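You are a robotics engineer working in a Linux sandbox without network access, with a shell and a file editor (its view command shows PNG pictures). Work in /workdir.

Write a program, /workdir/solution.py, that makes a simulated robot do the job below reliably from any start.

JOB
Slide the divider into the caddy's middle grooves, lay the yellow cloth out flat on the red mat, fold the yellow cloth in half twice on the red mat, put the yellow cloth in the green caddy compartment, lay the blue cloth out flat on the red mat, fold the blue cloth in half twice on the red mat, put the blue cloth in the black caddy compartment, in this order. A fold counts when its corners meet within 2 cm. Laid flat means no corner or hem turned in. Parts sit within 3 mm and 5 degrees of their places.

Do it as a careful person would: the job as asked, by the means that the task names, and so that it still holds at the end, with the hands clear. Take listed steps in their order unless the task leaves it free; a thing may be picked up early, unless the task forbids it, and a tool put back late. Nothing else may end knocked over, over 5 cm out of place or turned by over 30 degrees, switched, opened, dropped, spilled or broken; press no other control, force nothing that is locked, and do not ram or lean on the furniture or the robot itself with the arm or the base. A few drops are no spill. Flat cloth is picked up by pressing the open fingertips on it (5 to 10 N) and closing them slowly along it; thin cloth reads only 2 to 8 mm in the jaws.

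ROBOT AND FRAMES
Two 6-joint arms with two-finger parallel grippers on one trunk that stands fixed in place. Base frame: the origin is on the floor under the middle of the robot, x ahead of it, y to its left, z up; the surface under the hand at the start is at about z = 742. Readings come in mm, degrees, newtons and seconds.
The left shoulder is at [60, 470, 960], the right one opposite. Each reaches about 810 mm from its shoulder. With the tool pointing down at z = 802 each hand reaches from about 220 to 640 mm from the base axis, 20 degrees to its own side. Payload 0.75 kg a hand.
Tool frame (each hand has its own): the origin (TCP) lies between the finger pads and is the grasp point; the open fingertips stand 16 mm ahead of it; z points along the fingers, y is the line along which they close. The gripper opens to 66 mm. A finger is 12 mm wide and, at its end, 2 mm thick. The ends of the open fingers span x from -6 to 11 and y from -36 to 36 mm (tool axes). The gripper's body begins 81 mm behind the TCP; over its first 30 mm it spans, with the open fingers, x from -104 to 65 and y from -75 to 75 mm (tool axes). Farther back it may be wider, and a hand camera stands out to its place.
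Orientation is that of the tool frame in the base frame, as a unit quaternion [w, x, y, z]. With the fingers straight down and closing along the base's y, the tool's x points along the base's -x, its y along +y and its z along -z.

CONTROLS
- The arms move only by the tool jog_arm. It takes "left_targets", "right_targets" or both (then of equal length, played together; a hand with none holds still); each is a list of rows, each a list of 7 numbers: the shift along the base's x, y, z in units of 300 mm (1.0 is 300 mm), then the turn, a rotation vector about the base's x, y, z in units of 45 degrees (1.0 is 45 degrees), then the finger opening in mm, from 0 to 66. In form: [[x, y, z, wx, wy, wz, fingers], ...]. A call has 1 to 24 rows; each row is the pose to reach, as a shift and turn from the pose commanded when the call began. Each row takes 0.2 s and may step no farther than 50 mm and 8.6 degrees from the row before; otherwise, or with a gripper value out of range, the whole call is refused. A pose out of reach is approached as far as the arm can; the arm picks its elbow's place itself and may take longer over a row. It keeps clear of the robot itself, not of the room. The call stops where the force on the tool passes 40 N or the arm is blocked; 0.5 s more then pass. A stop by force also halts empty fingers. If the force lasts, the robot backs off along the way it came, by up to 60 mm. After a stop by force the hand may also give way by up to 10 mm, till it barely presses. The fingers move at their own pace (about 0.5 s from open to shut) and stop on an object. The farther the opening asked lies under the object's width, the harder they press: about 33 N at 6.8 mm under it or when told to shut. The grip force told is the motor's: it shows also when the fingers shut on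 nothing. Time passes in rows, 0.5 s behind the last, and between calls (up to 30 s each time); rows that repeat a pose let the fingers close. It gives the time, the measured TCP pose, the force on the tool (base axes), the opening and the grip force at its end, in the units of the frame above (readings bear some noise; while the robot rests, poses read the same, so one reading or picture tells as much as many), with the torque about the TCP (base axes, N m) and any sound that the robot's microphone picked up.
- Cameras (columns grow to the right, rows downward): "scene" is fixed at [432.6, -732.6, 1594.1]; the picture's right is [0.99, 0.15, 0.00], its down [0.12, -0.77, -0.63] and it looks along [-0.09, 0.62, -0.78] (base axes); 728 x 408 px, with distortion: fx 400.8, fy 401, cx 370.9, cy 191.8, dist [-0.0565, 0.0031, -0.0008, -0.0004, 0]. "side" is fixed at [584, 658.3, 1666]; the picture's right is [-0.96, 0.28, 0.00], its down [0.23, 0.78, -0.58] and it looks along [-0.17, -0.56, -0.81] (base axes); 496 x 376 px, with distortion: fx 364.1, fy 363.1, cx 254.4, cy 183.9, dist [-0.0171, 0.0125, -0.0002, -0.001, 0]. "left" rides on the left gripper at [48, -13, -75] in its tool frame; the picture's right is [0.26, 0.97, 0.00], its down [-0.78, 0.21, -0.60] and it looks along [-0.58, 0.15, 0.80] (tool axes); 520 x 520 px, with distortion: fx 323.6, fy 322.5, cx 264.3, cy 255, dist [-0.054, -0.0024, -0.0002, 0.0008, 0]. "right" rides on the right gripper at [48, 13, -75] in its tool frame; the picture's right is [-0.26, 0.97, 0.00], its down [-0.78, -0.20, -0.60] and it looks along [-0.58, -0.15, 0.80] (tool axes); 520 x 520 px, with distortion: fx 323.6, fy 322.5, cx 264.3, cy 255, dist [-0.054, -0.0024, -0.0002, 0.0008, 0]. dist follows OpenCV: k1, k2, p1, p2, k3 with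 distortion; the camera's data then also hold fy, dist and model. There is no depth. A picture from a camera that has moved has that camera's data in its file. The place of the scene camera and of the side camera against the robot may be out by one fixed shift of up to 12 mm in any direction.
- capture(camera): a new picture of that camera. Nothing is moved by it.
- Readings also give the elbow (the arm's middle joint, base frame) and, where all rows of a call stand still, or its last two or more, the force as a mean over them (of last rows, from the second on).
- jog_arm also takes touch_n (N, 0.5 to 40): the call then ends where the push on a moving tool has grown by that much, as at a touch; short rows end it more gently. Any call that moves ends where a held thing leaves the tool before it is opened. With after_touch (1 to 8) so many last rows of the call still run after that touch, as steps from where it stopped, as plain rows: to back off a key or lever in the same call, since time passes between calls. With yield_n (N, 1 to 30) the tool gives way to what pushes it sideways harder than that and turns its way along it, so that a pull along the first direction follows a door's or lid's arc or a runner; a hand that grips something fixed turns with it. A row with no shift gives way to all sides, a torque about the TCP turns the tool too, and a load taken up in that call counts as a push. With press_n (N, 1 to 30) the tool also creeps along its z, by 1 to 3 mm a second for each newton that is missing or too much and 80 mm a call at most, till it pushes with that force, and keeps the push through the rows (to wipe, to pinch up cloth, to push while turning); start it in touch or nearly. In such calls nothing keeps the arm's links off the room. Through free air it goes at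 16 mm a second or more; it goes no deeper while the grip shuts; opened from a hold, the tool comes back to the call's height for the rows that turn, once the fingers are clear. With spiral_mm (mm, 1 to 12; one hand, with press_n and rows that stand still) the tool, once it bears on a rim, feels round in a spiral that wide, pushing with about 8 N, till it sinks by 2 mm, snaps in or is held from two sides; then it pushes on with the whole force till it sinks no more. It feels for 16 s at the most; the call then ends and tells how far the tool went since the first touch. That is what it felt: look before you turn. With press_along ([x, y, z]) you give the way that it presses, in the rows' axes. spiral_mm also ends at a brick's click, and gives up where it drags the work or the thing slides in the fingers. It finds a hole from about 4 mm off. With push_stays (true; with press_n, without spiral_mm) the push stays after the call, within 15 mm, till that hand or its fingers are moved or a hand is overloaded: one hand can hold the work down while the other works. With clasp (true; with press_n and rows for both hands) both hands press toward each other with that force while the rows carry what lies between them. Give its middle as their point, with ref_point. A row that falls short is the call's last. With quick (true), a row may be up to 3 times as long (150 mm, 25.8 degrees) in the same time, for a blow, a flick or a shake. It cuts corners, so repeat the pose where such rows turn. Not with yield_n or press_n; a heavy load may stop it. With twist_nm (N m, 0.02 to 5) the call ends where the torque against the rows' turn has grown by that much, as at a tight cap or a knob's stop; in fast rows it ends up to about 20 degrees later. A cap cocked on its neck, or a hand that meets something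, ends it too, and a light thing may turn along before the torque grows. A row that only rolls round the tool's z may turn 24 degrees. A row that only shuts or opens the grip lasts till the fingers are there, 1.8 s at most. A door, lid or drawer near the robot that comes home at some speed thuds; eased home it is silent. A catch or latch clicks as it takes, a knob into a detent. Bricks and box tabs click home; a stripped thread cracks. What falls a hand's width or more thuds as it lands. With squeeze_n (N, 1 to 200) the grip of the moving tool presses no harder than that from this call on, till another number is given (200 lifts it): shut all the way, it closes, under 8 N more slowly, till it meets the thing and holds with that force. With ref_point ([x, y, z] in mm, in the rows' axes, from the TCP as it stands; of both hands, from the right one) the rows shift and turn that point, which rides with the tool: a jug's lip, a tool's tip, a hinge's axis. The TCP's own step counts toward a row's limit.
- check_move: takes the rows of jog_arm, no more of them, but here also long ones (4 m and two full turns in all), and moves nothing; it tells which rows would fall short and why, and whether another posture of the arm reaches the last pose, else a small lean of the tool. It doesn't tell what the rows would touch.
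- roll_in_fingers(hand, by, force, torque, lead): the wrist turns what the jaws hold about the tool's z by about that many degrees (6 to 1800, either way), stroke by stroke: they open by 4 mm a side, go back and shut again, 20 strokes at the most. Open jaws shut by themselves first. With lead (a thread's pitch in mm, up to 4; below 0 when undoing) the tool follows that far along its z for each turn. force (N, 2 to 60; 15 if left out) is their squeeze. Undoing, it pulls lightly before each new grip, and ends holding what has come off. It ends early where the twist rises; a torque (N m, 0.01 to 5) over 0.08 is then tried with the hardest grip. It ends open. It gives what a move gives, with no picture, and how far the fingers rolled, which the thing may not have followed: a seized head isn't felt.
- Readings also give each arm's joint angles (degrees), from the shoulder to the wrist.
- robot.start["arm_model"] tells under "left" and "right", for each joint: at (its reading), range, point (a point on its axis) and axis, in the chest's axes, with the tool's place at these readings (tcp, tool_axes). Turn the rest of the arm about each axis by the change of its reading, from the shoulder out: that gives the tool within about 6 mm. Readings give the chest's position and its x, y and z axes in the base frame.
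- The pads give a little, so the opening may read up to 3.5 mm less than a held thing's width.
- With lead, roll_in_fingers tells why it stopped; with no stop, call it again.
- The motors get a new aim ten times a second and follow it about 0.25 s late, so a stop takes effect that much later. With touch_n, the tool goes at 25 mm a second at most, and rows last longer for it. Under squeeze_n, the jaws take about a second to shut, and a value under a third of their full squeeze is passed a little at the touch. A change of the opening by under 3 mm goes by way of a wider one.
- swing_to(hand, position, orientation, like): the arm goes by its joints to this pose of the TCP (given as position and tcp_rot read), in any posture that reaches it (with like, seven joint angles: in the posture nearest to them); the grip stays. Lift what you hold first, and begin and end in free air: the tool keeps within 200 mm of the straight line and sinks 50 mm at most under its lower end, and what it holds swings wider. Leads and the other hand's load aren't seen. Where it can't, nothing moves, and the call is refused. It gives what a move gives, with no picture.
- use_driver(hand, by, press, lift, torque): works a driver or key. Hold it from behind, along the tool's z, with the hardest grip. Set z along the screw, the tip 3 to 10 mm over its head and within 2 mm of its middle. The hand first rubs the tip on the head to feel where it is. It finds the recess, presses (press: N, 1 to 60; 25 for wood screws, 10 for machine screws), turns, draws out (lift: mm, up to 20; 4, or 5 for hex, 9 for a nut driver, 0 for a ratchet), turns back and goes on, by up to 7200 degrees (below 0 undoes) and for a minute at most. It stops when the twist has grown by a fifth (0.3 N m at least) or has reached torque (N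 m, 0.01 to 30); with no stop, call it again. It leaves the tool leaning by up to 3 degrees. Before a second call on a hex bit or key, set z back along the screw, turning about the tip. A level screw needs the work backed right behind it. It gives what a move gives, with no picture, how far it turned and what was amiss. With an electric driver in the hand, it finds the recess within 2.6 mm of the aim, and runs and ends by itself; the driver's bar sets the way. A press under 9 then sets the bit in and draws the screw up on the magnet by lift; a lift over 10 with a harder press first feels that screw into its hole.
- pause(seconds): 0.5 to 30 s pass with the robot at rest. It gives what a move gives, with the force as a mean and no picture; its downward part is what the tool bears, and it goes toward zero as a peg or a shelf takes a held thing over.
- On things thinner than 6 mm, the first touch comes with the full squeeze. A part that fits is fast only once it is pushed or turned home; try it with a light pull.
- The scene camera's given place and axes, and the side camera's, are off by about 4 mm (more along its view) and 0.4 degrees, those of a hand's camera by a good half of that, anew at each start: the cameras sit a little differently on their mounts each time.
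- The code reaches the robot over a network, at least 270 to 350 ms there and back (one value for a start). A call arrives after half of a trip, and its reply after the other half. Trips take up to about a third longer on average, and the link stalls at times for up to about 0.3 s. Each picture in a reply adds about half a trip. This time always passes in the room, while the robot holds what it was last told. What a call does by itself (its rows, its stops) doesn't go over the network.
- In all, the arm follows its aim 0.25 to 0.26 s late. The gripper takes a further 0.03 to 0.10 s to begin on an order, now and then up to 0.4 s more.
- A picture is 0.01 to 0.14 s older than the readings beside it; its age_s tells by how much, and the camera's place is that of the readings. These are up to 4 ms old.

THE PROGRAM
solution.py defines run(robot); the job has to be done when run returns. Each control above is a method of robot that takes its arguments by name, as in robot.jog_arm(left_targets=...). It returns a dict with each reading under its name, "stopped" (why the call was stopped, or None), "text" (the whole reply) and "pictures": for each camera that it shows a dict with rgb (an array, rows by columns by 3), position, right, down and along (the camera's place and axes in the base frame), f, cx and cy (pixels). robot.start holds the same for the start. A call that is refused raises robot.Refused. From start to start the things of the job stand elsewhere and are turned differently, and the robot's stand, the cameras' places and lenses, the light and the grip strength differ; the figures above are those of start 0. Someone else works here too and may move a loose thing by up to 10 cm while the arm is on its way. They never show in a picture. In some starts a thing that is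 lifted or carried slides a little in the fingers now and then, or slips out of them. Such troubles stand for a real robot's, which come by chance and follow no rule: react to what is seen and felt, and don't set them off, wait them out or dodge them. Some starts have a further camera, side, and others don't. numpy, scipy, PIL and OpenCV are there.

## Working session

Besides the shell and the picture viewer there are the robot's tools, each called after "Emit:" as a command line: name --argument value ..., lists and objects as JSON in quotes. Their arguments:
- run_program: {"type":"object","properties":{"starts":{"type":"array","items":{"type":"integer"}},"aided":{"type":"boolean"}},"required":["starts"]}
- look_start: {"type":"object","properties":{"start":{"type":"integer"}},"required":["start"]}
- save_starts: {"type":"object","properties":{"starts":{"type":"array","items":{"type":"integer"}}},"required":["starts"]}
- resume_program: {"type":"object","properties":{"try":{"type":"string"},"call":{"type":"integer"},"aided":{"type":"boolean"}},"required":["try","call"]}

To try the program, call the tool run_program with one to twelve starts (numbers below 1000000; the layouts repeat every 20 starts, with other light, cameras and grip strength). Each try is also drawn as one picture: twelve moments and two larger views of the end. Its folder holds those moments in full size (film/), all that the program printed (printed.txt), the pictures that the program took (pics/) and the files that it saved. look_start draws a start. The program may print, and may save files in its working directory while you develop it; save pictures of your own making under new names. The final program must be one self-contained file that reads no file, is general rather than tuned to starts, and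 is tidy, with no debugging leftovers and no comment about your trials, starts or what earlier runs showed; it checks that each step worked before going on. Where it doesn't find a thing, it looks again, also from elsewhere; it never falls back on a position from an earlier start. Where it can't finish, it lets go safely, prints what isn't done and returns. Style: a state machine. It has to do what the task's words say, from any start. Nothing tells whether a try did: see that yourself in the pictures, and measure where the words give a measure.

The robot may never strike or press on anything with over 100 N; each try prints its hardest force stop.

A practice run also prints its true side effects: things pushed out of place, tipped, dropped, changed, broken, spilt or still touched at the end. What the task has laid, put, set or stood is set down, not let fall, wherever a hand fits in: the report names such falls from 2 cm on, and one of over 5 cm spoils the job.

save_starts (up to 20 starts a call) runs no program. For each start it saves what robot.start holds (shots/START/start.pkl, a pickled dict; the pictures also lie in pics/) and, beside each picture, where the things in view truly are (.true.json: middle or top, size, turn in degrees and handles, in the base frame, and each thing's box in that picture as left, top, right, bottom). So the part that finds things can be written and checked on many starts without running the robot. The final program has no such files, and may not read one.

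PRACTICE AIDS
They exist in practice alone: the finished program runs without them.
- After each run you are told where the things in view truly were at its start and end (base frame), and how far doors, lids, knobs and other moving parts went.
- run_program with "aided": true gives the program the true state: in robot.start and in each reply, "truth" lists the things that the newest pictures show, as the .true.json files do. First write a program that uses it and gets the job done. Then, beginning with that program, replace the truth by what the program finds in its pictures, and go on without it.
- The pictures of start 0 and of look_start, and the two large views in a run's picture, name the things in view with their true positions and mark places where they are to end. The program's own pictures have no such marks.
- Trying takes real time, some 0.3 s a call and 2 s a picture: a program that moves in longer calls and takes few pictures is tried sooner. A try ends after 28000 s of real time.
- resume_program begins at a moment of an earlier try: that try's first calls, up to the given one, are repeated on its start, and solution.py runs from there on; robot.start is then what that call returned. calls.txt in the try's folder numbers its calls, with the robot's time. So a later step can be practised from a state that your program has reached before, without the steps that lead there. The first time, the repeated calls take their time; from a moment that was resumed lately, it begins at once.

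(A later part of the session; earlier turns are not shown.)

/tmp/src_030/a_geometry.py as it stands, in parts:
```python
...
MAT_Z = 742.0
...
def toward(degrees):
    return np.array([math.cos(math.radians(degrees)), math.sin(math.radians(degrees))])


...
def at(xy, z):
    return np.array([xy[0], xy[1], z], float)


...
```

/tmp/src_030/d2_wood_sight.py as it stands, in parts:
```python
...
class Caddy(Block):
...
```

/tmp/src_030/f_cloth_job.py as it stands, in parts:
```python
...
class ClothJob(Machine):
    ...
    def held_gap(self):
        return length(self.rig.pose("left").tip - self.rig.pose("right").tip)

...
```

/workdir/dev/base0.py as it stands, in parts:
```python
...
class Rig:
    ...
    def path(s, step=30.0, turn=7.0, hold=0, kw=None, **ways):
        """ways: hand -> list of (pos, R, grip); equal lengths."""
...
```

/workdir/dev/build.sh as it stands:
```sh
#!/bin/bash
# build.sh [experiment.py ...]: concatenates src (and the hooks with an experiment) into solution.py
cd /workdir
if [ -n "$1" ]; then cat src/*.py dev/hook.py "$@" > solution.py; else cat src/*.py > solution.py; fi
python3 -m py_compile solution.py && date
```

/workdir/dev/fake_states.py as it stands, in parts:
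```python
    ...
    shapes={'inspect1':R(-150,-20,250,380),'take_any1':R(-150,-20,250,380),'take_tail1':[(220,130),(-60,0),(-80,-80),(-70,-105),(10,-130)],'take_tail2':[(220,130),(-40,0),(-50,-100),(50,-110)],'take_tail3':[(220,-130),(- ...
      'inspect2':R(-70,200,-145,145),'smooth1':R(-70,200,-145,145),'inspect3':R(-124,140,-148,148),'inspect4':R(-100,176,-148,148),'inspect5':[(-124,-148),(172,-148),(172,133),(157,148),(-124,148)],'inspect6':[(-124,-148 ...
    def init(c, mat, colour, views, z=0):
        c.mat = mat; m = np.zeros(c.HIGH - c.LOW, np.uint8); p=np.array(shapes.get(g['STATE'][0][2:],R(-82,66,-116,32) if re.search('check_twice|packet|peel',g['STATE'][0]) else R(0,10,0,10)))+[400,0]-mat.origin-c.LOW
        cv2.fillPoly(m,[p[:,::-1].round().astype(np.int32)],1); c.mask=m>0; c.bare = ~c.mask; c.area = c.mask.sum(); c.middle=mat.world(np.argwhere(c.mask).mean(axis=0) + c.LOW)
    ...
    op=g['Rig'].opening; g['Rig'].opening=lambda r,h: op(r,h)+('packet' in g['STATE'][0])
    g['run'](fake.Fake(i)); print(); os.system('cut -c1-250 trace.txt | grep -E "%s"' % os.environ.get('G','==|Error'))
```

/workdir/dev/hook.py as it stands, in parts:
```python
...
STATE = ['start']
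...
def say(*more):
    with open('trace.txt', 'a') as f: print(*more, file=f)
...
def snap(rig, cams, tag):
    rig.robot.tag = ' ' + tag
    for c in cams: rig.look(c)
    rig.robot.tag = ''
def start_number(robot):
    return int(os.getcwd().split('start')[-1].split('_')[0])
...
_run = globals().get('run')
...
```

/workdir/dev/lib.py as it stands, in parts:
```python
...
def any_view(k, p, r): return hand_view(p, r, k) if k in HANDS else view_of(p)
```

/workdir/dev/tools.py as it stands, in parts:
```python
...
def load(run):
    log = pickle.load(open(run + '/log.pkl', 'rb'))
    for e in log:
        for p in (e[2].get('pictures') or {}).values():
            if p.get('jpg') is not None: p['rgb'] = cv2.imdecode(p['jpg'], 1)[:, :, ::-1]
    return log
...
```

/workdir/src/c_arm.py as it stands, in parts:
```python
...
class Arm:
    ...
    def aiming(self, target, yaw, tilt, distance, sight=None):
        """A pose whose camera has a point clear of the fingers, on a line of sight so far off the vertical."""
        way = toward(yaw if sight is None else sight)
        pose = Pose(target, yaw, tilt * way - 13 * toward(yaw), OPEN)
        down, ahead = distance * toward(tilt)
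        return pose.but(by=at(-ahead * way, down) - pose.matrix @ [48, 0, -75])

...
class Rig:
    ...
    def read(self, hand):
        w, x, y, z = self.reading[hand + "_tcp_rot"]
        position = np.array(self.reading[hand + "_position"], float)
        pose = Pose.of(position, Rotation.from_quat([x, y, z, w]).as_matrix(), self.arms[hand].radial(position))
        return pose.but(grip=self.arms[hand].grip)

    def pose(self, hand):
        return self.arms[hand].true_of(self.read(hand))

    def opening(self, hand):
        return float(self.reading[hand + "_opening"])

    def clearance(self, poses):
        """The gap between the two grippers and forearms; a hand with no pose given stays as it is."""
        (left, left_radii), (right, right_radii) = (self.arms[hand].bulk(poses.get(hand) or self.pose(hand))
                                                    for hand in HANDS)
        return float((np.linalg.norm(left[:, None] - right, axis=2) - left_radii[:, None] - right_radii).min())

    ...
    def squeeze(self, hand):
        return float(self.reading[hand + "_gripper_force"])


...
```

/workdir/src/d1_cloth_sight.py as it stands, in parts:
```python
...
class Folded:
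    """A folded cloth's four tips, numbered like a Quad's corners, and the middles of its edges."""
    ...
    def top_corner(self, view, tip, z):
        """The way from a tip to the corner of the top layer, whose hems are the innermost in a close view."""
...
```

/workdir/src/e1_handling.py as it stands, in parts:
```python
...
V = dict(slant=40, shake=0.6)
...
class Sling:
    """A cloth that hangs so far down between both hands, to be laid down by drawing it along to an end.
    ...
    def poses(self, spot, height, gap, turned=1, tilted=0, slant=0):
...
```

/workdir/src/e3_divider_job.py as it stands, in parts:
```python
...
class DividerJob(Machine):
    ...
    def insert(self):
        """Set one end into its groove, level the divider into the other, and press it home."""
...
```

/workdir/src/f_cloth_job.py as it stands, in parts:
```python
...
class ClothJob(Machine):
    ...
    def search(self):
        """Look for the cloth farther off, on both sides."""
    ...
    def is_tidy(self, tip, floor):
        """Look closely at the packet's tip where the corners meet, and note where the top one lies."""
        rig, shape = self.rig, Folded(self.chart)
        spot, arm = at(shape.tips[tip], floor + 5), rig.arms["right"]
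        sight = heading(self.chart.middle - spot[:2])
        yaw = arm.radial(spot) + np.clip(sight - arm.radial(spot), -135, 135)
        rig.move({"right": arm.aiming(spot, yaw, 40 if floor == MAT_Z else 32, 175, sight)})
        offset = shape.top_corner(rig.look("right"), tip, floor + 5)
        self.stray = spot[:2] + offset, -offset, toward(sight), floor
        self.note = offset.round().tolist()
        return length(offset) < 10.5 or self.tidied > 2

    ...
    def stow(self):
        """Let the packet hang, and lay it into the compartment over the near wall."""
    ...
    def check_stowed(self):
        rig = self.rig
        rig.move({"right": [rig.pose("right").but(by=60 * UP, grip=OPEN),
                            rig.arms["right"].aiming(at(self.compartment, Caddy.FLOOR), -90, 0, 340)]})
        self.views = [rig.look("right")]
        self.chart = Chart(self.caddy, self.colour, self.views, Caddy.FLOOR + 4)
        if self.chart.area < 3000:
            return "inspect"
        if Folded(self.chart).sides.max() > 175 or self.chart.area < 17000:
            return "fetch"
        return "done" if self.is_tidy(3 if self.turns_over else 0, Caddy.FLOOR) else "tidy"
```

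```bash
cd /workdir; python3 - <<'E'
f='src/f_cloth_job.py'; s=open(f).read()
s=s.replace("aiming(at(self.compartment, Caddy.FLOOR), -90, 0, 340)","aiming(at(self.compartment + [0, 25], Caddy.FLOOR), -90, -2, 370)")
open(f,'w').write(s)
f='dev/fake_states.py'; s=open(f).read()
s=s.replace("'check_stowed1':R(-190,-10,-495,-305),'fetch1':R(-190,-10,-495,-305)","'fetch1':R(-190,-10,-495,-305)")
s=s.replace("c.mat = mat; m","shapes.update({'check_stowed%d'%k:np.array(R(-75,75,-75,75))+mat.origin-[400,0]+[-108 if colour=='yellow' else 108,0] for k in range(9)}); c.mat = mat; m")
s=s.replace("    g['run'](","    tc=g['Folded'].top_corner; g['Folded'].top_corner=lambda f,v,k,z: 0*tc(f,v,k,z)+(f.tips.mean(0)-f.tips[k])*(0.15 if g['STATE'][0][-1]=='1' else 0)\n    g['run'](")
open(f,'w').write(s)
E
cat > dev/e25.py <<'E'
_tidy = ClothJob.is_tidy
def is_tidy(self, tip, floor):
    t = Folded(self.chart).tips
    self.rig.robot.tag = ' corner %d %.0f ' % (tip, floor + 5) + ' '.join('%.1f' % v for v in t.ravel())
    out = _tidy(self, tip, floor); self.rig.robot.tag = ''
    return out
ClothJob.is_tidy = is_tidy
_stowed = ClothJob.check_stowed
def check_stowed(self):
    out = _stowed(self)
    return 'done' if out == 'fetch' else out
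ClothJob.check_stowed = check_stowed
_fold = ClothJob.fold_twice
def fold_twice(self):
    k = K + (self.colour == 'blue') * 2
    V.update(dict(zip(('slant', 'shake'), [(0, 0.6), (25, 0.6), (42, 0.6), (42, 0)][k % 4]))); self.note = tuple(V.values())
    return _fold(self)
ClothJob.fold_twice = fold_twice
_follow = Sling.follow
def follow(self, pairs, step, rest=0):
    out = _follow(self, pairs, step, rest)
    if 'twice' in STATE[0]:
        say('GAP', STATE[0], round(held_gap(self.rig)), round(self.rig.clearance({})))
        if rest: snap(self.rig, list(self.rig.fixed), 'hang')
    return out
Sling.follow = follow
_pinch = pinch
def pinch(rig, poses, shifts=None, press=7):
    out = _pinch(rig, poses, shifts, press)
    say('PINCH', STATE[0], out, [(h, rig.opening(h), rig.squeeze(h), (rig.pose(h).tip - poses[h].tip).round(1).tolist()) for h in poses])
    if re.search('twice|packet', STATE[0]): snap(rig, list(poses), 'shut')
    return out
def experiment(robot):
    global CLOCK, K; CLOCK = 1000; K = start_number(robot) % 12
    _run(robot)
E
dev/build.sh dev/e25.py; cd dev; G='Error|MOVE|REACH|Trace|line |GAP|== .*(twice|tidy|stow|packet)|(twice|tidy|stow|packet).* t=.*tip' python3 fake_states.py 2 | grep -v "pinch\|touch" | cut -c1-230
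```

```text
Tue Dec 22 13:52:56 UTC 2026
== d:set_divider1 -> stow_yellow t=11 real=1  
== y:take_hem1 -> fold_twice t=235 real=4  [np.float64(0.0), np.float64(0.0), np.int64(422), 1.3]
#145 y:fold_twice1 fold_twice t=240.7 n24   | l tip[416.3 200.  921.5] aim[416.3 200.  921.5] yaw31 lean[ -0. -10.] F[-0.  0. -1.] o52.9 g30
#146 y:fold_twice1 fold_twice t=243.9 n12   | l tip[425.2 104.6 843. ] aim[425.2 104.6 843. ] yaw90 lean[ -0. -14.] F[-0.  0. -1.] o48.0 g30
#153 y:fold_twice1 fold_twice.lay_doubled.lift.follow.follow t=256.2 n15   | l tip[ 245.9   18.5 1031.7] aim[ 245.9   18.5 1031.7] yaw90 lean[ -0. -18.] F[-0.  0. -1.] o1.3 g30 | r tip[ 246.  -102.6  922.7] aim[ 246.  -102.6  922.
GAP y:fold_twice1 163 20
#156 y:fold_twice1 fold_twice.lay_doubled.shake t=259.4 n12   | l tip[ 245.9   18.5 1031.7] aim[ 245.9   18.5 1031.7] yaw90 lean[ -0. -18.] F[-0.  0. -1.] o1.3 g30 | r tip[ 246.  -102.6  922.7] aim[ 246.  -102.6  922.7] yaw91 lean
#157 y:fold_twice1 fold_twice.lay_doubled.follow.follow t=262.3 n10   | l tip[261.3  41.  915.9] aim[261.3  41.  915.9] yaw90 lean[ -0. -10.] F[-0.  0. -1.] o1.3 g30 | r tip[ 261.4 -125.   916. ] aim[ 261.4 -125.   916. ] yaw91 le
GAP y:fold_twice1 166 19
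#160 y:fold_twice1 fold_twice.lay_doubled.lower.follow.follow t=265.1 n10   | l tip[466.   42.4 753.1] aim[466.   42.4 753.1] yaw90 lean[ -9. -11.] F[-0.  0. -1.] o1.3 g30 | r tip[ 466.  -126.4  753.1] aim[ 466.  -126.4  753.1] ya
GAP y:fold_twice1 169 24
#161 y:fold_twice1 fold_twice.let_go t=267.2 n6   | l tip[486.8  51.1 826.7] aim[486.8  51.1 826.7] yaw90 lean[ -6. -14.] F[-0.  0. -1.] o22.0 g30 | r tip[ 487.9 -134.2  826.8] aim[ 487.9 -134.2  826.8] yaw91 lean[-10.  10.] F[ 0.
== y:fold_twice1 -> check_twice t=267 real=4  (42, 0.6)
#162 y:check_twice1 see_packet.see t=272.8 n24   | l tip[404.2 100.2 915. ] aim[404.2 100.2 915. ] yaw-64 lean[-1. -2.] F[-0.  0. -1.] o59.7 g30 | r tip[ 406.1 -183.7  915.2] aim[ 406.1 -183.7  915.2] yaw90 lean[-1.  1.] F[ 0.  0.
#163 y:check_twice1 see_packet.see t=274.5 n4   | l tip[391.4 108.  930. ] aim[391.4 108.  930. ] yaw-90 lean[0. 0.] F[-0.  0. -1.] o66.0 g30 | r tip[ 392.5 -192.   930. ] aim[ 392.5 -192.   930. ] yaw90 lean[-0.  0.] F[ 0.  0. -1
#166 y:check_twice1 is_tidy.is_tidy t=277.1 n9   | r tip[ 297.1 -137.   820.9] aim[ 297.1 -137.   820.9] yaw45 lean[19. 19.] F[ 0.  0. -1.] o66.0 g30
== y:check_twice1 -> tidy t=277 real=4 22.2k [148 147 147 147] b[1 1 1 1] [11.0, 11.0]
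#168 y:tidy1 park t=279.8 n9   | l tip[ 348.5  401.5 1034.1] aim[ 348.5  401.5 1034.1] yaw-45 lean[0. 0.] F[-0.  0. -1.] o66.0 g30
#169 y:tidy1  t=282.4 n9   | r tip[350.5 -83.2 837. ] aim[350.5 -83.2 837. ] yaw0 lean[-0.  0.] F[ 0.  0. -1.] o3.0 g30
#173 y:tidy1 sweep t=289.6 n9   | r tip[338.2 -93.4 747. ] aim[338.2 -93.4 747. ] yaw0 lean[-0.  0.] F[ 0.  0. -1.] o3.0 g30
#174 y:tidy1 sweep.lift_off t=290.9 n2   | r tip[338.2 -93.3 817. ] aim[338.2 -93.3 817. ] yaw0 lean[-0.  0.] F[ 0.  0. -1.] o3.0 g30
== y:tidy1 -> check_twice t=291 real=4  
#175 y:check_twice2 see_packet.see t=294.3 n13   | l tip[391.4 108.  930. ] aim[391.4 108.  930. ] yaw-90 lean[0. 0.] F[-0.  0. -1.] o66.0 g30 | r tip[ 392.5 -192.   930. ] aim[ 392.5 -192.   930. ] yaw90 lean[-0.  0.] F[ 0.  0. -
#178 y:check_twice2 is_tidy.is_tidy t=297.0 n9   | r tip[ 297.1 -137.   820.9] aim[ 297.1 -137.   820.9] yaw45 lean[19. 19.] F[ 0.  0. -1.] o66.0 g30
== y:check_twice2 -> take_packet t=297 real=5 22.2k [148 147 147 147] b[1 1 1 1] [0.0, 0.0]
#180 y:take_packet1 park t=299.6 n9   | l tip[ 348.5  401.5 1034.1] aim[ 348.5  401.5 1034.1] yaw-45 lean[0. 0.] F[-0.  0. -1.] o66.0 g30
#181 y:take_packet1 see_caddy t=302.5 n10   | r tip[ 323.3 -308.5 1065.4] aim[ 323.3 -308.5 1065.4] yaw0 lean[-18.   0.] F[ 0.  0. -1.] o66.0 g30
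#183 y:take_packet1 see_caddy t=306.3 n15   | r tip[ 395.1 -424.6 1045.1] aim[ 395.1 -424.6 1045.1] yaw90 lean[ -0. -15.] F[ 0.  0. -1.] o66.0 g30
#185 y:take_packet1  t=312.0 n24   | r tip[456.1 -75.6 884.7] aim[456.1 -75.6 884.7] yaw-64 lean[-3. -1.] F[ 0.  0. -1.] o43.7 g30
#186 y:take_packet1  t=313.6 n4   | r tip[467.3 -17.9 858.2] aim[467.3 -17.9 858.2] yaw-90 lean[2. 8.] F[ 0.  0. -1.] o40.0 g30
== y:take_packet1 -> stow t=322 real=5  (2.3, 1.3)
#193 y:stow1  t=326.7 n20   | r tip[ 295.3 -292.2  937. ] aim[ 295.3 -292.2  937. ] yaw1 lean[-1. -0.] F[ 0.  0. -1.] o1.3 g30
#194 y:stow1  t=328.3 n4   | r tip[ 295.3 -292.2  922. ] aim[ 295.3 -292.2  922. ] yaw1 lean[-1. -0.] F[ 0.  0. -1.] o1.3 g30
#195 y:stow1  t=332.0 n14   | r tip[ 297.1 -468.2  761. ] aim[ 297.1 -468.2  761. ] yaw1 lean[-1. 20.] F[ 0.  0. -1.] o1.3 g30
#196 y:stow1 let_go t=334.0 n6   | r tip[ 298.1 -491.5  831.3] aim[ 298.1 -491.5  831.3] yaw1 lean[-1. 20.] F[ 0.  0. -1.] o26.0 g30
== y:stow1 -> check_stowed t=334 real=5  
#197 y:check_stowed1 check_stowed t=338.1 n16   | r tip[ 296.5 -421.  1017. ] aim[ 296.5 -421.  1017. ] yaw-90 lean[-0. 15.] F[ 0.  0. -1.] o66.0 g30
#199 y:check_stowed1 check_stowed.is_tidy.is_tidy t=340.1 n6   | r tip[ 393.2 -328.9  828.2] aim[ 393.2 -328.9  828.2] yaw-112 lean[-18. -11.] F[ 0.  0. -1.] o66.0 g30
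== y:check_stowed1 -> tidy t=340 real=5 22.8k [150 149 149 149] b[1 1 1 1] [-11.0, -11.0]
#201 y:tidy2  t=344.6 n18   | r tip[ 338.5 -369.5  842. ] aim[ 338.5 -369.5  842. ] yaw0 lean[-0.  0.] F[ 0.  0. -1.] o3.0 g30
#205 y:tidy2 sweep t=351.8 n9   | r tip[ 348.2 -354.3  752. ] aim[ 348.2 -354.3  752. ] yaw-0 lean[ 0. -0.] F[ 0.  0. -1.] o3.0 g30
#206 y:tidy2 sweep.lift_off t=353.0 n2   | r tip[ 348.2 -354.3  822. ] aim[ 348.2 -354.3  822. ] yaw-0 lean[ 0. -0.] F[ 0.  0. -1.] o3.0 g30
== y:tidy2 -> check_stowed t=353 real=6  
#207 y:check_stowed2 check_stowed t=357.1 n16   | r tip[ 296.5 -421.  1017. ] aim[ 296.5 -421.  1017. ] yaw-90 lean[-0. 15.] F[ 0.  0. -1.] o66.0 g30
#209 y:check_stowed2 check_stowed.is_tidy.is_tidy t=359.1 n6   | r tip[ 393.2 -328.9  828.2] aim[ 393.2 -328.9  828.2] yaw-112 lean[-18. -11.] F[ 0.  0. -1.] o66.0 g30
== y:check_stowed2 -> done t=359 real=6 22.8k [150 149 149 149] b[1 1 1 1] [0.0, 0.0]
== y:check_stowed2 -> stow_blue t=359 real=6  
== b:take_hem1 -> fold_twice t=589 real=9  [np.float64(0.0), np.float64(0.0), np.int64(421), 1.3]
#337 b:fold_twice1 fold_twice t=594.8 n24   | l tip[416.3 200.  921.5] aim[416.3 200.  921.5] yaw31 lean[ -0. -10.] F[-0.  0. -1.] o52.9 g30
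#338 b:fold_twice1 fold_twice t=598.1 n12   | l tip[425.2 104.6 843. ] aim[425.2 104.6 843. ] yaw90 lean[ -0. -14.] F[-0.  0. -1.] o48.0 g30
#345 b:fold_twice1 fold_twice.lay_doubled.lift.follow.follow t=609.7 n12   | l tip[245.9  39.5 930.9] aim[245.9  39.5 930.9] yaw90 lean[ -0. -12.] F[-0.  0. -1.] o1.3 g30 | r tip[ 246.  -123.5  931. ] aim[ 246.  -123.5  931. ] yaw
GAP b:fold_twice1 163 24
#348 b:fold_twice1 fold_twice.lay_doubled.shake t=613.0 n12   | l tip[245.9  39.5 930.9] aim[245.9  39.5 930.9] yaw90 lean[ -0. -12.] F[-0.  0. -1.] o1.3 g30 | r tip[ 246.  -123.5  931. ] aim[ 246.  -123.5  931. ] yaw91 lean[-0. 1
#349 b:fold_twice1 fold_twice.lay_doubled.follow.follow t=615.0 n6   | l tip[261.3  41.  915.9] aim[261.3  41.  915.9] yaw90 lean[ -0. -10.] F[-0.  0. -1.] o1.3 g30 | r tip[ 261.4 -125.   916. ] aim[ 261.4 -125.   916. ] yaw91 lea
GAP b:fold_twice1 166 19
#352 b:fold_twice1 fold_twice.lay_doubled.lower.follow.follow t=617.9 n10   | l tip[466.   42.4 753.1] aim[466.   42.4 753.1] yaw90 lean[ -9. -11.] F[-0.  0. -1.] o1.3 g30 | r tip[ 466.  -126.5  753.1] aim[ 466.  -126.5  753.1] ya
GAP b:fold_twice1 169 24
#353 b:fold_twice1 fold_twice.let_go t=619.9 n6   | l tip[486.8  51.1 826.7] aim[486.8  51.1 826.7] yaw90 lean[ -7. -14.] F[-0.  0. -1.] o22.0 g30 | r tip[ 487.9 -134.2  826.8] aim[ 487.9 -134.2  826.8] yaw91 lean[-10.  10.] F[ 0.
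== b:fold_twice1 -> check_twice t=620 real=10  (0, 0.6)
#354 b:check_twice1 see_packet.see t=625.6 n24   | l tip[404.2 100.2 915. ] aim[404.2 100.2 915. ] yaw-64 lean[-1. -2.] F[-0.  0. -1.] o59.7 g30 | r tip[ 406.1 -183.7  915.2] aim[ 406.1 -183.7  915.2] yaw90 lean[-1.  1.] F[ 0.  0.
#355 b:check_twice1 see_packet.see t=627.2 n4   | l tip[391.4 108.  930. ] aim[391.4 108.  930. ] yaw-90 lean[0. 0.] F[-0.  0. -1.] o66.0 g30 | r tip[ 392.5 -192.   930. ] aim[ 392.5 -192.   930. ] yaw90 lean[-0.  0.] F[ 0.  0. -1
#358 b:check_twice1 is_tidy.is_tidy t=629.9 n9   | r tip[ 297.1 -137.   820.9] aim[ 297.1 -137.   820.9] yaw45 lean[19. 19.] F[ 0.  0. -1.] o66.0 g30
== b:check_twice1 -> tidy t=630 real=10 22.2k [148 147 147 147] b[1 1 1 1] [11.0, 11.0]
#360 b:tidy1 park t=632.5 n9   | l tip[ 348.5  401.5 1034.1] aim[ 348.5  401.5 1034.1] yaw-45 lean[0. 0.] F[-0.  0. -1.] o66.0 g30
#361 b:tidy1  t=635.2 n9   | r tip[350.5 -83.2 837. ] aim[350.5 -83.2 837. ] yaw0 lean[-0.  0.] F[ 0.  0. -1.] o3.0 g30
#365 b:tidy1 sweep t=642.4 n9   | r tip[338.2 -93.4 747. ] aim[338.2 -93.4 747. ] yaw0 lean[-0.  0.] F[ 0.  0. -1.] o3.0 g30
#366 b:tidy1 sweep.lift_off t=643.6 n2   | r tip[338.2 -93.4 817. ] aim[338.2 -93.4 817. ] yaw0 lean[-0.  0.] F[ 0.  0. -1.] o3.0 g30
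== b:tidy1 -> check_twice t=644 real=10  
#367 b:check_twice2 see_packet.see t=647.1 n13   | l tip[391.4 108.  930. ] aim[391.4 108.  930. ] yaw-90 lean[0. 0.] F[-0.  0. -1.] o66.0 g30 | r tip[ 392.5 -192.   930. ] aim[ 392.5 -192.   930. ] yaw90 lean[-0.  0.] F[ 0.  0. -
#370 b:check_twice2 is_tidy.is_tidy t=649.7 n9   | r tip[ 297.1 -137.   820.9] aim[ 297.1 -137.   820.9] yaw45 lean[19. 19.] F[ 0.  0. -1.] o66.0 g30
== b:check_twice2 -> take_packet t=650 real=10 22.2k [148 147 147 147] b[1 1 1 1] [0.0, 0.0]
#372 b:take_packet1 park t=652.4 n9   | l tip[ 348.5  401.5 1034.1] aim[ 348.5  401.5 1034.1] yaw-45 lean[0. 0.] F[-0.  0. -1.] o66.0 g30
#373 b:take_packet1 see_caddy t=655.2 n10   | r tip[ 323.3 -308.5 1065.4] aim[ 323.3 -308.5 1065.4] yaw0 lean[-18.   0.] F[ 0.  0. -1.] o66.0 g30
#375 b:take_packet1 see_caddy t=659.1 n15   | r tip[ 395.1 -424.6 1045.1] aim[ 395.1 -424.6 1045.1] yaw90 lean[ -0. -15.] F[ 0.  0. -1.] o66.0 g30
#377 b:take_packet1  t=661.9 n10   | r tip[467.4 -67.9 857.3] aim[467.4 -67.9 857.3] yaw90 lean[-4.  1.] F[ 0.  0. -1.] o40.0 g30
== b:take_packet1 -> stow t=670 real=10  (2.3, 1.3)
#384 b:stow1  t=675.0 n20   | r tip[ 511.2 -289.9  937. ] aim[ 511.2 -289.9  937. ] yaw1 lean[1. 0.] F[ 0.  0. -1.] o1.3 g30
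#385 b:stow1  t=676.6 n4   | r tip[ 511.2 -289.9  922. ] aim[ 511.2 -289.9  922. ] yaw1 lean[1. 0.] F[ 0.  0. -1.] o1.3 g30
#386 b:stow1  t=680.3 n14   | r tip[ 512.9 -465.9  761. ] aim[ 512.9 -465.9  761. ] yaw1 lean[ 1. 20.] F[ 0.  0. -1.] o1.3 g30
#387 b:stow1 let_go t=682.3 n6   | r tip[ 512.4 -489.3  831.3] aim[ 512.4 -489.3  831.3] yaw1 lean[ 1. 20.] F[ 0.  0. -1.] o26.0 g30
== b:stow1 -> check_stowed t=682 real=10  
#388 b:check_stowed1 check_stowed t=686.4 n16   | r tip[ 512.4 -418.7 1017. ] aim[ 512.4 -418.7 1017. ] yaw-90 lean[-0. 15.] F[ 0.  0. -1.] o66.0 g30
#390 b:check_stowed1 check_stowed.is_tidy.is_tidy t=689.0 n9   | r tip[ 423.1 -321.9  829.3] aim[ 423.1 -321.9  829.3] yaw-45 lean[ 14. -13.] F[ 0.  0. -1.] o66.0 g30
== b:check_stowed1 -> tidy t=689 real=11 22.8k [150 149 149 149] b[1 1 1 1] [11.0, -11.0]
#392 b:tidy2  t=691.5 n8   | r tip[ 469.7 -367.9  842. ] aim[ 469.7 -367.9  842. ] yaw0 lean[-0.  0.] F[ 0.  0. -1.] o3.0 g30
#396 b:tidy2 sweep t=698.7 n9   | r tip[ 457.5 -352.7  752. ] aim[ 457.5 -352.7  752. ] yaw0 lean[ 0. -0.] F[ 0.  0. -1.] o3.0 g30
#397 b:tidy2 sweep.lift_off t=699.9 n2   | r tip[ 457.5 -352.6  822. ] aim[ 457.5 -352.6  822. ] yaw0 lean[0. 0.] F[ 0.  0. -1.] o3.0 g30
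== b:tidy2 -> check_stowed t=700 real=11  
#398 b:check_stowed2 check_stowed t=704.0 n16   | r tip[ 512.4 -418.7 1017. ] aim[ 512.4 -418.7 1017. ] yaw-90 lean[-0. 15.] F[ 0.  0. -1.] o66.0 g30
#400 b:check_stowed2 check_stowed.is_tidy.is_tidy t=706.6 n9   | r tip[ 423.1 -321.9  829.3] aim[ 423.1 -321.9  829.3] yaw-45 lean[ 14. -13.] F[ 0.  0. -1.] o66.0 g30
== b:check_stowed2 -> done t=707 real=11 22.8k [150 149 149 149] b[1 1 1 1] [0.0, 0.0]
== b:check_stowed2 -> done t=707 real=11  
#402 b:check_stowed2  t=707.9 n2   | l tip[ 348.5  401.5 1034.1] aim[ 348.5  401.5 1034.1] yaw-45 lean[0. 0.] F[-0.  0. -1.] o66.0 g30
#403 b:check_stowed2  t=711.9 n16   | r tip[ 348.6 -401.4 1034. ] aim[ 348.6 -401.4 1034. ] yaw45 lean[-0.  0.] F[ 0.  0. -1.] o66.0 g30
The job is done.
```

```bash
cd /workdir/dev; cat > hem5.py <<'E'
import sys; sys.path.insert(0,'/workdir/dev')
from lib import *
for d in pickle.load(open('/tmp/hems030.pkl','rb')):
    F=Folded.__new__(Folded); F.tips=d['tips']
    print(d['name'],F.top_corner(any_view(*d['es'][1]),1,747).round(),end='; ')
E
python3 hem5.py
df -h /workdir | tail -1
```

```text
222b1 [ 1. 24.]; 222b2 [-0.  5.]; 224b1 [ 1. 12.]; 225b1 [ 2. 20.]; 225b2 [ 5. 20.]; 225b3 [18. 11.]; 226b1 [ 1. 18.]; 226b2 [ 0. 13.]; 226b3 [21.  2.]; 227b1 [ 1. 17.]; 227b2 [-1. 19.]; 227b3 [19. 27.]; 228y1 [ 3. 16.]; 229y1 [1. 8.]; 229y2 [-1.  6.]; 230y1 [1. 8.]; 230y2 [26.  5.]; 231y1 [ 2. 45.]; 232y1 [ 1. 17.]; 232y2 [-2. 17.]; 232y3 [-1.  8.]; 233y1 [ 0. 38.]; 233y2 [-0. 33.]; 233y3 [20. 19.]; /dev/vda        252G  6.0G   76G   8% /
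```

```bash
cd /workdir; python3 - <<'E'
f='src/f_cloth_job.py'; s=open(f).read()
s=s.replace("arm.aiming(spot, yaw, 40 if floor == MAT_Z else 32, 175, sight)","arm.aiming(spot + at(28 * toward(sight + 52), 0), yaw, 38 if floor == MAT_Z else 34, 190, sight)")
open(f,'w').write(s)
E
dev/build.sh dev/e25.py; cd dev; G='Error|MOVE|REACH|Trace|line ' python3 fake_states.py 5
```

```text
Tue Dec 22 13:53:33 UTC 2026
The job is done.
```

Emit:
run_program --starts '[234,235,236,237,238,239,240,241,242,243,244,245]' --aided false

```text
start 234: the program ran to its end; ended at 1150 s after 533 calls; force stops 0; side effects: none; picture: runs/031_start234/film.png
truly, at the start (base frame, mm): divider middle [423.0, -242.0, 770.0], turned -3.0 degrees; yellow cloth middle [319.0, 320.0, 761.0]; red mat top [400.0, 0.0, 742.0], turned -90.0 degrees; green caddy compartment top [297.0, -405.0, 747.0], turned -90.0 degrees; blue cloth middle [538.0, 335.0, 757.0]; black caddy compartment top [513.0, -405.0, 747.0], turned -90.0 degrees; slotted rest middle [423.0, -242.0, 749.0], turned -3.0 degrees; wooden caddy middle [405.0, -405.0, 761.0], turned -90.0 degrees
truly, at the end (base frame, mm): divider middle [404.0, -410.0, 771.0], turned 90.0 degrees; yellow cloth middle [306.0, -411.0, 752.0]; red mat top [400.0, 0.0, 742.0], turned -90.0 degrees; green caddy compartment top [296.0, -409.0, 747.0], turned -90.0 degrees; blue cloth middle [278.0, -73.0, 765.0]; black caddy compartment top [512.0, -411.0, 747.0], turned -90.0 degrees; wooden caddy middle [404.0, -410.0, 761.0], turned -90.0 degrees; slotted rest middle [423.0, -242.0, 749.0], turned -3.0 degrees; battery tea light middle [270.0, -660.0, 758.0], turned -90.0 degrees; toadstool roof middle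 [440.0, -715.0, 768.0], turned -90.0 degrees
Not done: laying out, folding and stowing the blue cloth

start 235: the program ran to its end; ended at 1024 s after 460 calls; force stops 0; side effects: none; picture: runs/031_start235/film.png
truly, at the start (base frame, mm): divider middle [369.0, -237.0, 770.0], turned 0.0 degrees; yellow cloth middle [319.0, 320.0, 761.0]; red mat top [400.0, 0.0, 742.0], turned -90.0 degrees; green caddy compartment top [297.0, -405.0, 747.0], turned -90.0 degrees; blue cloth middle [538.0, 335.0, 757.0]; black caddy compartment top [513.0, -405.0, 747.0], turned -90.0 degrees; slotted rest middle [369.0, -237.0, 749.0], turned 0.0 degrees; wooden caddy middle [405.0, -405.0, 761.0], turned -90.0 degrees
truly, at the end (base frame, mm): divider middle [409.0, -413.0, 771.0], turned 90.0 degrees; yellow cloth middle [399.0, -13.0, 751.0]; red mat top [400.0, 0.0, 742.0], turned -90.0 degrees; green caddy compartment top [301.0, -414.0, 747.0], turned -90.0 degrees; blue cloth middle [538.0, 335.0, 757.0]; black caddy compartment top [517.0, -414.0, 747.0], turned -90.0 degrees; wooden caddy middle [409.0, -414.0, 761.0], turned -90.0 degrees; slotted rest middle [368.0, -239.0, 749.0], turned 0.0 degrees; battery tea light middle [270.0, -660.0, 758.0], turned -90.0 degrees; toadstool roof middle [440.0, -715.0, 768.0], turned -90.0 degrees
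Not done: laying out, folding and stowing the yellow cloth; laying out, folding and stowing the blue cloth

start 236: the program ran to its end; ended at 1058 s after 462 calls; force stops 0; side effects: buffing cloth is still touched; picture: runs/031_start236/film.png
truly, at the start (base frame, mm): divider middle [321.0, -254.0, 770.0], turned 9.0 degrees; yellow cloth middle [319.0, 320.0, 761.0]; red mat top [400.0, 0.0, 742.0], turned -90.0 degrees; green caddy compartment top [297.0, -405.0, 747.0], turned -90.0 degrees; blue cloth middle [538.0, 335.0, 757.0]; black caddy compartment top [513.0, -405.0, 747.0], turned -90.0 degrees; slotted rest middle [321.0, -254.0, 749.0], turned 9.0 degrees; wooden caddy middle [405.0, -405.0, 761.0], turned -90.0 degrees
truly, at the end (base frame, mm): divider middle [405.0, -410.0, 771.0], turned 90.0 degrees; yellow cloth middle [236.0, -49.0, 767.0]; red mat top [400.0, 0.0, 742.0], turned -90.0 degrees; green caddy compartment top [297.0, -410.0, 747.0], turned -90.0 degrees; blue cloth middle [538.0, 335.0, 757.0]; black caddy compartment top [513.0, -410.0, 747.0], turned -90.0 degrees; wooden caddy middle [405.0, -410.0, 761.0], turned -90.0 degrees; slotted rest middle [321.0, -254.0, 749.0], turned 8.0 degrees; battery tea light middle [270.0, -660.0, 758.0], turned -90.0 degrees
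Not done: laying out, folding and stowing the yellow cloth; laying out, folding and stowing the blue cloth

start 237: the program ran to its end; ended at 1127 s after 533 calls; force stops 0; side effects: none; picture: runs/031_start237/film.png
truly, at the start (base frame, mm): divider middle [344.0, -245.0, 770.0], turned -1.0 degrees; yellow cloth middle [319.0, 320.0, 761.0]; red mat top [400.0, 0.0, 742.0], turned -90.0 degrees; green caddy compartment top [297.0, -405.0, 747.0], turned -90.0 degrees; blue cloth middle [538.0, 335.0, 757.0]; black caddy compartment top [513.0, -405.0, 747.0], turned -90.0 degrees; slotted rest middle [344.0, -245.0, 749.0], turned -1.0 degrees
truly, at the end (base frame, mm): divider middle [404.0, -407.0, 771.0], turned 90.0 degrees; yellow cloth middle [314.0, -415.0, 751.0]; red mat top [400.0, 0.0, 742.0], turned -90.0 degrees; green caddy compartment top [295.0, -406.0, 747.0], turned -90.0 degrees; blue cloth middle [501.0, -357.0, 764.0]; black caddy compartment top [511.0, -407.0, 747.0], turned -90.0 degrees; wooden caddy middle [403.0, -407.0, 761.0], turned -90.0 degrees; slotted rest middle [344.0, -245.0, 749.0], turned -2.0 degrees; battery tea light middle [270.0, -660.0, 758.0], turned -90.0 degrees; toadstool roof middle [440.0, -715.0, 768.0], turned -90.0 degrees
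Not done: laying out, folding and stowing the blue cloth

start 238: the program ran to its end; ended at 1028 s after 456 calls; force stops 0; side effects: none; picture: runs/031_start238/film.png
truly, at the start (base frame, mm): divider middle [372.0, -246.0, 770.0], turned -3.0 degrees; yellow cloth middle [319.0, 320.0, 761.0]; red mat top [400.0, 0.0, 742.0], turned -90.0 degrees; green caddy compartment top [297.0, -405.0, 747.0], turned -90.0 degrees; blue cloth middle [538.0, 335.0, 757.0]; black caddy compartment top [513.0, -405.0, 747.0], turned -90.0 degrees; slotted rest middle [372.0, -246.0, 749.0], turned -3.0 degrees; wooden caddy middle [405.0, -405.0, 761.0], turned -90.0 degrees
truly, at the end (base frame, mm): divider middle [405.0, -411.0, 771.0], turned 89.0 degrees; yellow cloth middle [302.0, -372.0, 753.0]; red mat top [400.0, 0.0, 742.0], turned -90.0 degrees; green caddy compartment top [296.0, -409.0, 747.0], turned -91.0 degrees; blue cloth middle [589.0, 64.0, 755.0]; black caddy compartment top [512.0, -412.0, 747.0], turned -91.0 degrees; wooden caddy middle [404.0, -410.0, 761.0], turned -91.0 degrees; slotted rest middle [371.0, -248.0, 749.0], turned -3.0 degrees; battery tea light middle [270.0, -660.0, 758.0], turned -90.0 degrees
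Not done: laying out, folding and stowing the blue cloth

start 239: the program ran to its end; ended at 1017 s after 427 calls; force stops 0; side effects: none; picture: runs/031_start239/film.png
truly, at the start (base frame, mm): divider middle [347.0, -206.0, 770.0], turned 0.0 degrees; yellow cloth middle [369.0, 370.0, 761.0]; red mat top [450.0, 50.0, 742.0], turned -90.0 degrees; green caddy compartment top [347.0, -355.0, 747.0], turned -90.0 degrees; blue cloth middle [588.0, 385.0, 757.0]; black caddy compartment top [563.0, -355.0, 747.0], turned -90.0 degrees; slotted rest middle [347.0, -206.0, 749.0], turned 0.0 degrees
truly, at the end (base frame, mm): divider middle [457.0, -359.0, 771.0], turned 90.0 degrees; yellow cloth middle [468.0, 48.0, 744.0]; red mat top [450.0, 50.0, 742.0], turned -90.0 degrees; green caddy compartment top [348.0, -358.0, 747.0], turned -90.0 degrees; blue cloth middle [588.0, 385.0, 757.0]; black caddy compartment top [564.0, -359.0, 747.0], turned -90.0 degrees; wooden caddy middle [456.0, -359.0, 761.0], turned -90.0 degrees; slotted rest middle [346.0, -208.0, 749.0], turned 0.0 degrees; battery tea light middle [320.0, -610.0, 758.0], turned -90.0 degrees; toadstool roof middle [490.0, -665.0, 768.0], turned -90.0 degrees; house wall middle [320.0, -705.0, 771.0], turned -90.0 degrees
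Not done: laying out, folding and stowing the yellow cloth; laying out, folding and stowing the blue cloth

start 240: the program ran to its end; ended at 1047 s after 497 calls; force stops 0; side effects: none; picture: runs/031_start240/film.png
truly, at the start (base frame, mm): divider middle [337.0, -197.0, 770.0], turned 7.0 degrees; yellow cloth middle [369.0, 370.0, 761.0]; red mat top [450.0, 50.0, 742.0], turned -90.0 degrees; green caddy compartment top [347.0, -355.0, 747.0], turned -90.0 degrees; blue cloth middle [588.0, 385.0, 757.0]; black caddy compartment top [563.0, -355.0, 747.0], turned -90.0 degrees; slotted rest middle [337.0, -197.0, 749.0], turned 7.0 degrees; wooden caddy middle [455.0, -355.0, 761.0], turned -90.0 degrees
truly, at the end (base frame, mm): divider middle [455.0, -368.0, 771.0], turned 90.0 degrees; yellow cloth middle [340.0, -371.0, 753.0]; red mat top [450.0, 50.0, 742.0], turned -90.0 degrees; green caddy compartment top [346.0, -367.0, 747.0], turned -90.0 degrees; blue cloth middle [417.0, -25.0, 752.0]; black caddy compartment top [562.0, -369.0, 747.0], turned -90.0 degrees; wooden caddy middle [454.0, -368.0, 761.0], turned -90.0 degrees; slotted rest middle [337.0, -200.0, 749.0], turned 7.0 degrees; battery tea light middle [320.0, -610.0, 758.0], turned -90.0 degrees; toadstool roof middle [490.0, -665.0, 768.0], turned -90.0 degrees; house wall middle [320.0, -705.0, 771.0], turned -90.0 degrees
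Not done: laying out, folding and stowing the blue cloth

start 241: the program ran to its end; ended at 1038 s after 446 calls; force stops 0; side effects: none; picture: runs/031_start241/film.png
truly, at the start (base frame, mm): divider middle [334.0, -242.0, 770.0], turned 2.0 degrees; yellow cloth middle [319.0, 320.0, 761.0]; red mat top [400.0, 0.0, 742.0], turned -90.0 degrees; green caddy compartment top [297.0, -405.0, 747.0], turned -90.0 degrees; blue cloth middle [538.0, 335.0, 757.0]; black caddy compartment top [513.0, -405.0, 747.0], turned -90.0 degrees; slotted rest middle [334.0, -242.0, 749.0], turned 2.0 degrees; wooden caddy middle [405.0, -405.0, 761.0], turned -90.0 degrees
truly, at the end (base frame, mm): divider middle [405.0, -409.0, 771.0], turned 90.0 degrees; yellow cloth middle [376.0, -13.0, 746.0]; red mat top [400.0, 0.0, 742.0], turned -90.0 degrees; green caddy compartment top [296.0, -408.0, 747.0], turned -90.0 degrees; blue cloth middle [538.0, 335.0, 757.0]; black caddy compartment top [512.0, -408.0, 747.0], turned -90.0 degrees; wooden caddy middle [404.0, -408.0, 761.0], turned -90.0 degrees; slotted rest middle [334.0, -243.0, 749.0], turned 2.0 degrees; battery tea light middle [270.0, -660.0, 758.0], turned -90.0 degrees
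Not done: laying out, folding and stowing the yellow cloth; laying out, folding and stowing the blue cloth

start 242: the program ran to its end; ended at 895 s after 424 calls; force stops 0; side effects: none; picture: runs/031_start242/film.png
truly, at the start (base frame, mm): divider middle [328.0, -243.0, 770.0], turned 5.0 degrees; yellow cloth middle [319.0, 320.0, 761.0]; red mat top [400.0, 0.0, 742.0], turned -90.0 degrees; green caddy compartment top [297.0, -405.0, 747.0], turned -90.0 degrees; blue cloth middle [538.0, 335.0, 757.0]; black caddy compartment top [513.0, -405.0, 747.0], turned -90.0 degrees; slotted rest middle [328.0, -243.0, 749.0], turned 5.0 degrees; wooden caddy middle [405.0, -405.0, 761.0], turned -90.0 degrees
truly, at the end (base frame, mm): divider middle [405.0, -410.0, 771.0], turned 90.0 degrees; yellow cloth middle [289.0, -386.0, 751.0]; red mat top [400.0, 0.0, 742.0], turned -90.0 degrees; green caddy compartment top [297.0, -409.0, 747.0], turned -90.0 degrees; blue cloth middle [538.0, -414.0, 762.0]; black caddy compartment top [513.0, -410.0, 747.0], turned -90.0 degrees; wooden caddy middle [405.0, -410.0, 761.0], turned -90.0 degrees; slotted rest middle [328.0, -243.0, 749.0], turned 5.0 degrees; battery tea light middle [270.0, -660.0, 758.0], turned -90.0 degrees; toadstool roof middle [440.0, -715.0, 768.0], turned -90.0 degrees
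The job is done.

start 243: the program ran to its end; ended at 1041 s after 510 calls; force stops 0; side effects: none; picture: runs/031_start243/film.png
truly, at the start (base frame, mm): divider middle [308.0, -247.0, 770.0], turned -6.0 degrees; yellow cloth middle [319.0, 320.0, 761.0]; red mat top [400.0, 0.0, 742.0], turned -90.0 degrees; green caddy compartment top [297.0, -405.0, 747.0], turned -90.0 degrees; blue cloth middle [538.0, 335.0, 757.0]; black caddy compartment top [513.0, -405.0, 747.0], turned -90.0 degrees; slotted rest middle [308.0, -247.0, 749.0], turned -6.0 degrees; wooden caddy middle [405.0, -405.0, 761.0], turned -90.0 degrees
truly, at the end (base frame, mm): divider middle [405.0, -413.0, 771.0], turned 90.0 degrees; yellow cloth middle [420.0, -29.0, 753.0]; red mat top [400.0, 0.0, 742.0], turned -90.0 degrees; green caddy compartment top [296.0, -412.0, 747.0], turned -90.0 degrees; blue cloth middle [538.0, 335.0, 757.0]; black caddy compartment top [512.0, -412.0, 747.0], turned -90.0 degrees; wooden caddy middle [404.0, -412.0, 761.0], turned -90.0 degrees; slotted rest middle [307.0, -249.0, 749.0], turned -5.0 degrees; battery tea light middle [270.0, -660.0, 758.0], turned -90.0 degrees; toadstool roof middle [440.0, -715.0, 768.0], turned -90.0 degrees
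Not done: laying out, folding and stowing the yellow cloth; laying out, folding and stowing the blue cloth

start 244: the program ran to its end; ended at 1134 s after 540 calls; force stops 0; side effects: none; picture: runs/031_start244/film.png
truly, at the start (base frame, mm): divider middle [459.0, -195.0, 770.0], turned 5.0 degrees; yellow cloth middle [369.0, 370.0, 761.0]; red mat top [450.0, 50.0, 742.0], turned -90.0 degrees; green caddy compartment top [347.0, -355.0, 747.0], turned -90.0 degrees; blue cloth middle [588.0, 385.0, 757.0]; black caddy compartment top [563.0, -355.0, 747.0], turned -90.0 degrees; slotted rest middle [459.0, -195.0, 749.0], turned 5.0 degrees
truly, at the end (base frame, mm): divider middle [462.0, -371.0, 771.0], turned 90.0 degrees; yellow cloth middle [338.0, -313.0, 766.0]; red mat top [450.0, 50.0, 742.0], turned -90.0 degrees; green caddy compartment top [353.0, -371.0, 747.0], turned -90.0 degrees; blue cloth middle [408.0, -42.0, 752.0]; black caddy compartment top [569.0, -372.0, 747.0], turned -90.0 degrees; wooden caddy middle [461.0, -371.0, 761.0], turned -90.0 degrees; battery tea light middle [320.0, -610.0, 758.0], turned -90.0 degrees; slotted rest middle [460.0, -198.0, 749.0], turned 5.0 degrees; house wall middle [320.0, -705.0, 771.0], turned -90.0 degrees; toadstool roof middle [490.0, -665.0, 768.0], turned -90.0 degrees
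Not done: laying out, folding and stowing the blue cloth

start 245: the program ran to its end; ended at 1074 s after 483 calls; force stops 0; side effects: none; picture: runs/031_start245/film.png
truly, at the start (base frame, mm): divider middle [311.0, -255.0, 770.0], turned 1.0 degrees; yellow cloth middle [319.0, 320.0, 761.0]; red mat top [400.0, 0.0, 742.0], turned -90.0 degrees; green caddy compartment top [297.0, -405.0, 747.0], turned -90.0 degrees; blue cloth middle [538.0, 335.0, 757.0]; black caddy compartment top [513.0, -405.0, 747.0], turned -90.0 degrees; slotted rest middle [311.0, -255.0, 749.0], turned 1.0 degrees; wooden caddy middle [405.0, -405.0, 761.0], turned -90.0 degrees
truly, at the end (base frame, mm): divider middle [405.0, -413.0, 771.0], turned 90.0 degrees; yellow cloth middle [318.0, -427.0, 753.0]; red mat top [400.0, 0.0, 742.0], turned -90.0 degrees; green caddy compartment top [297.0, -412.0, 747.0], turned -90.0 degrees; blue cloth middle [402.0, -28.0, 752.0]; black caddy compartment top [513.0, -413.0, 747.0], turned -90.0 degrees; wooden caddy middle [405.0, -413.0, 761.0], turned -90.0 degrees; slotted rest middle [311.0, -258.0, 749.0], turned 1.0 degrees; battery tea light middle [270.0, -660.0, 758.0], turned -90.0 degrees; toadstool roof middle [440.0, -715.0, 768.0], turned -90.0 degrees
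Not done: laying out, folding and stowing the blue cloth
```

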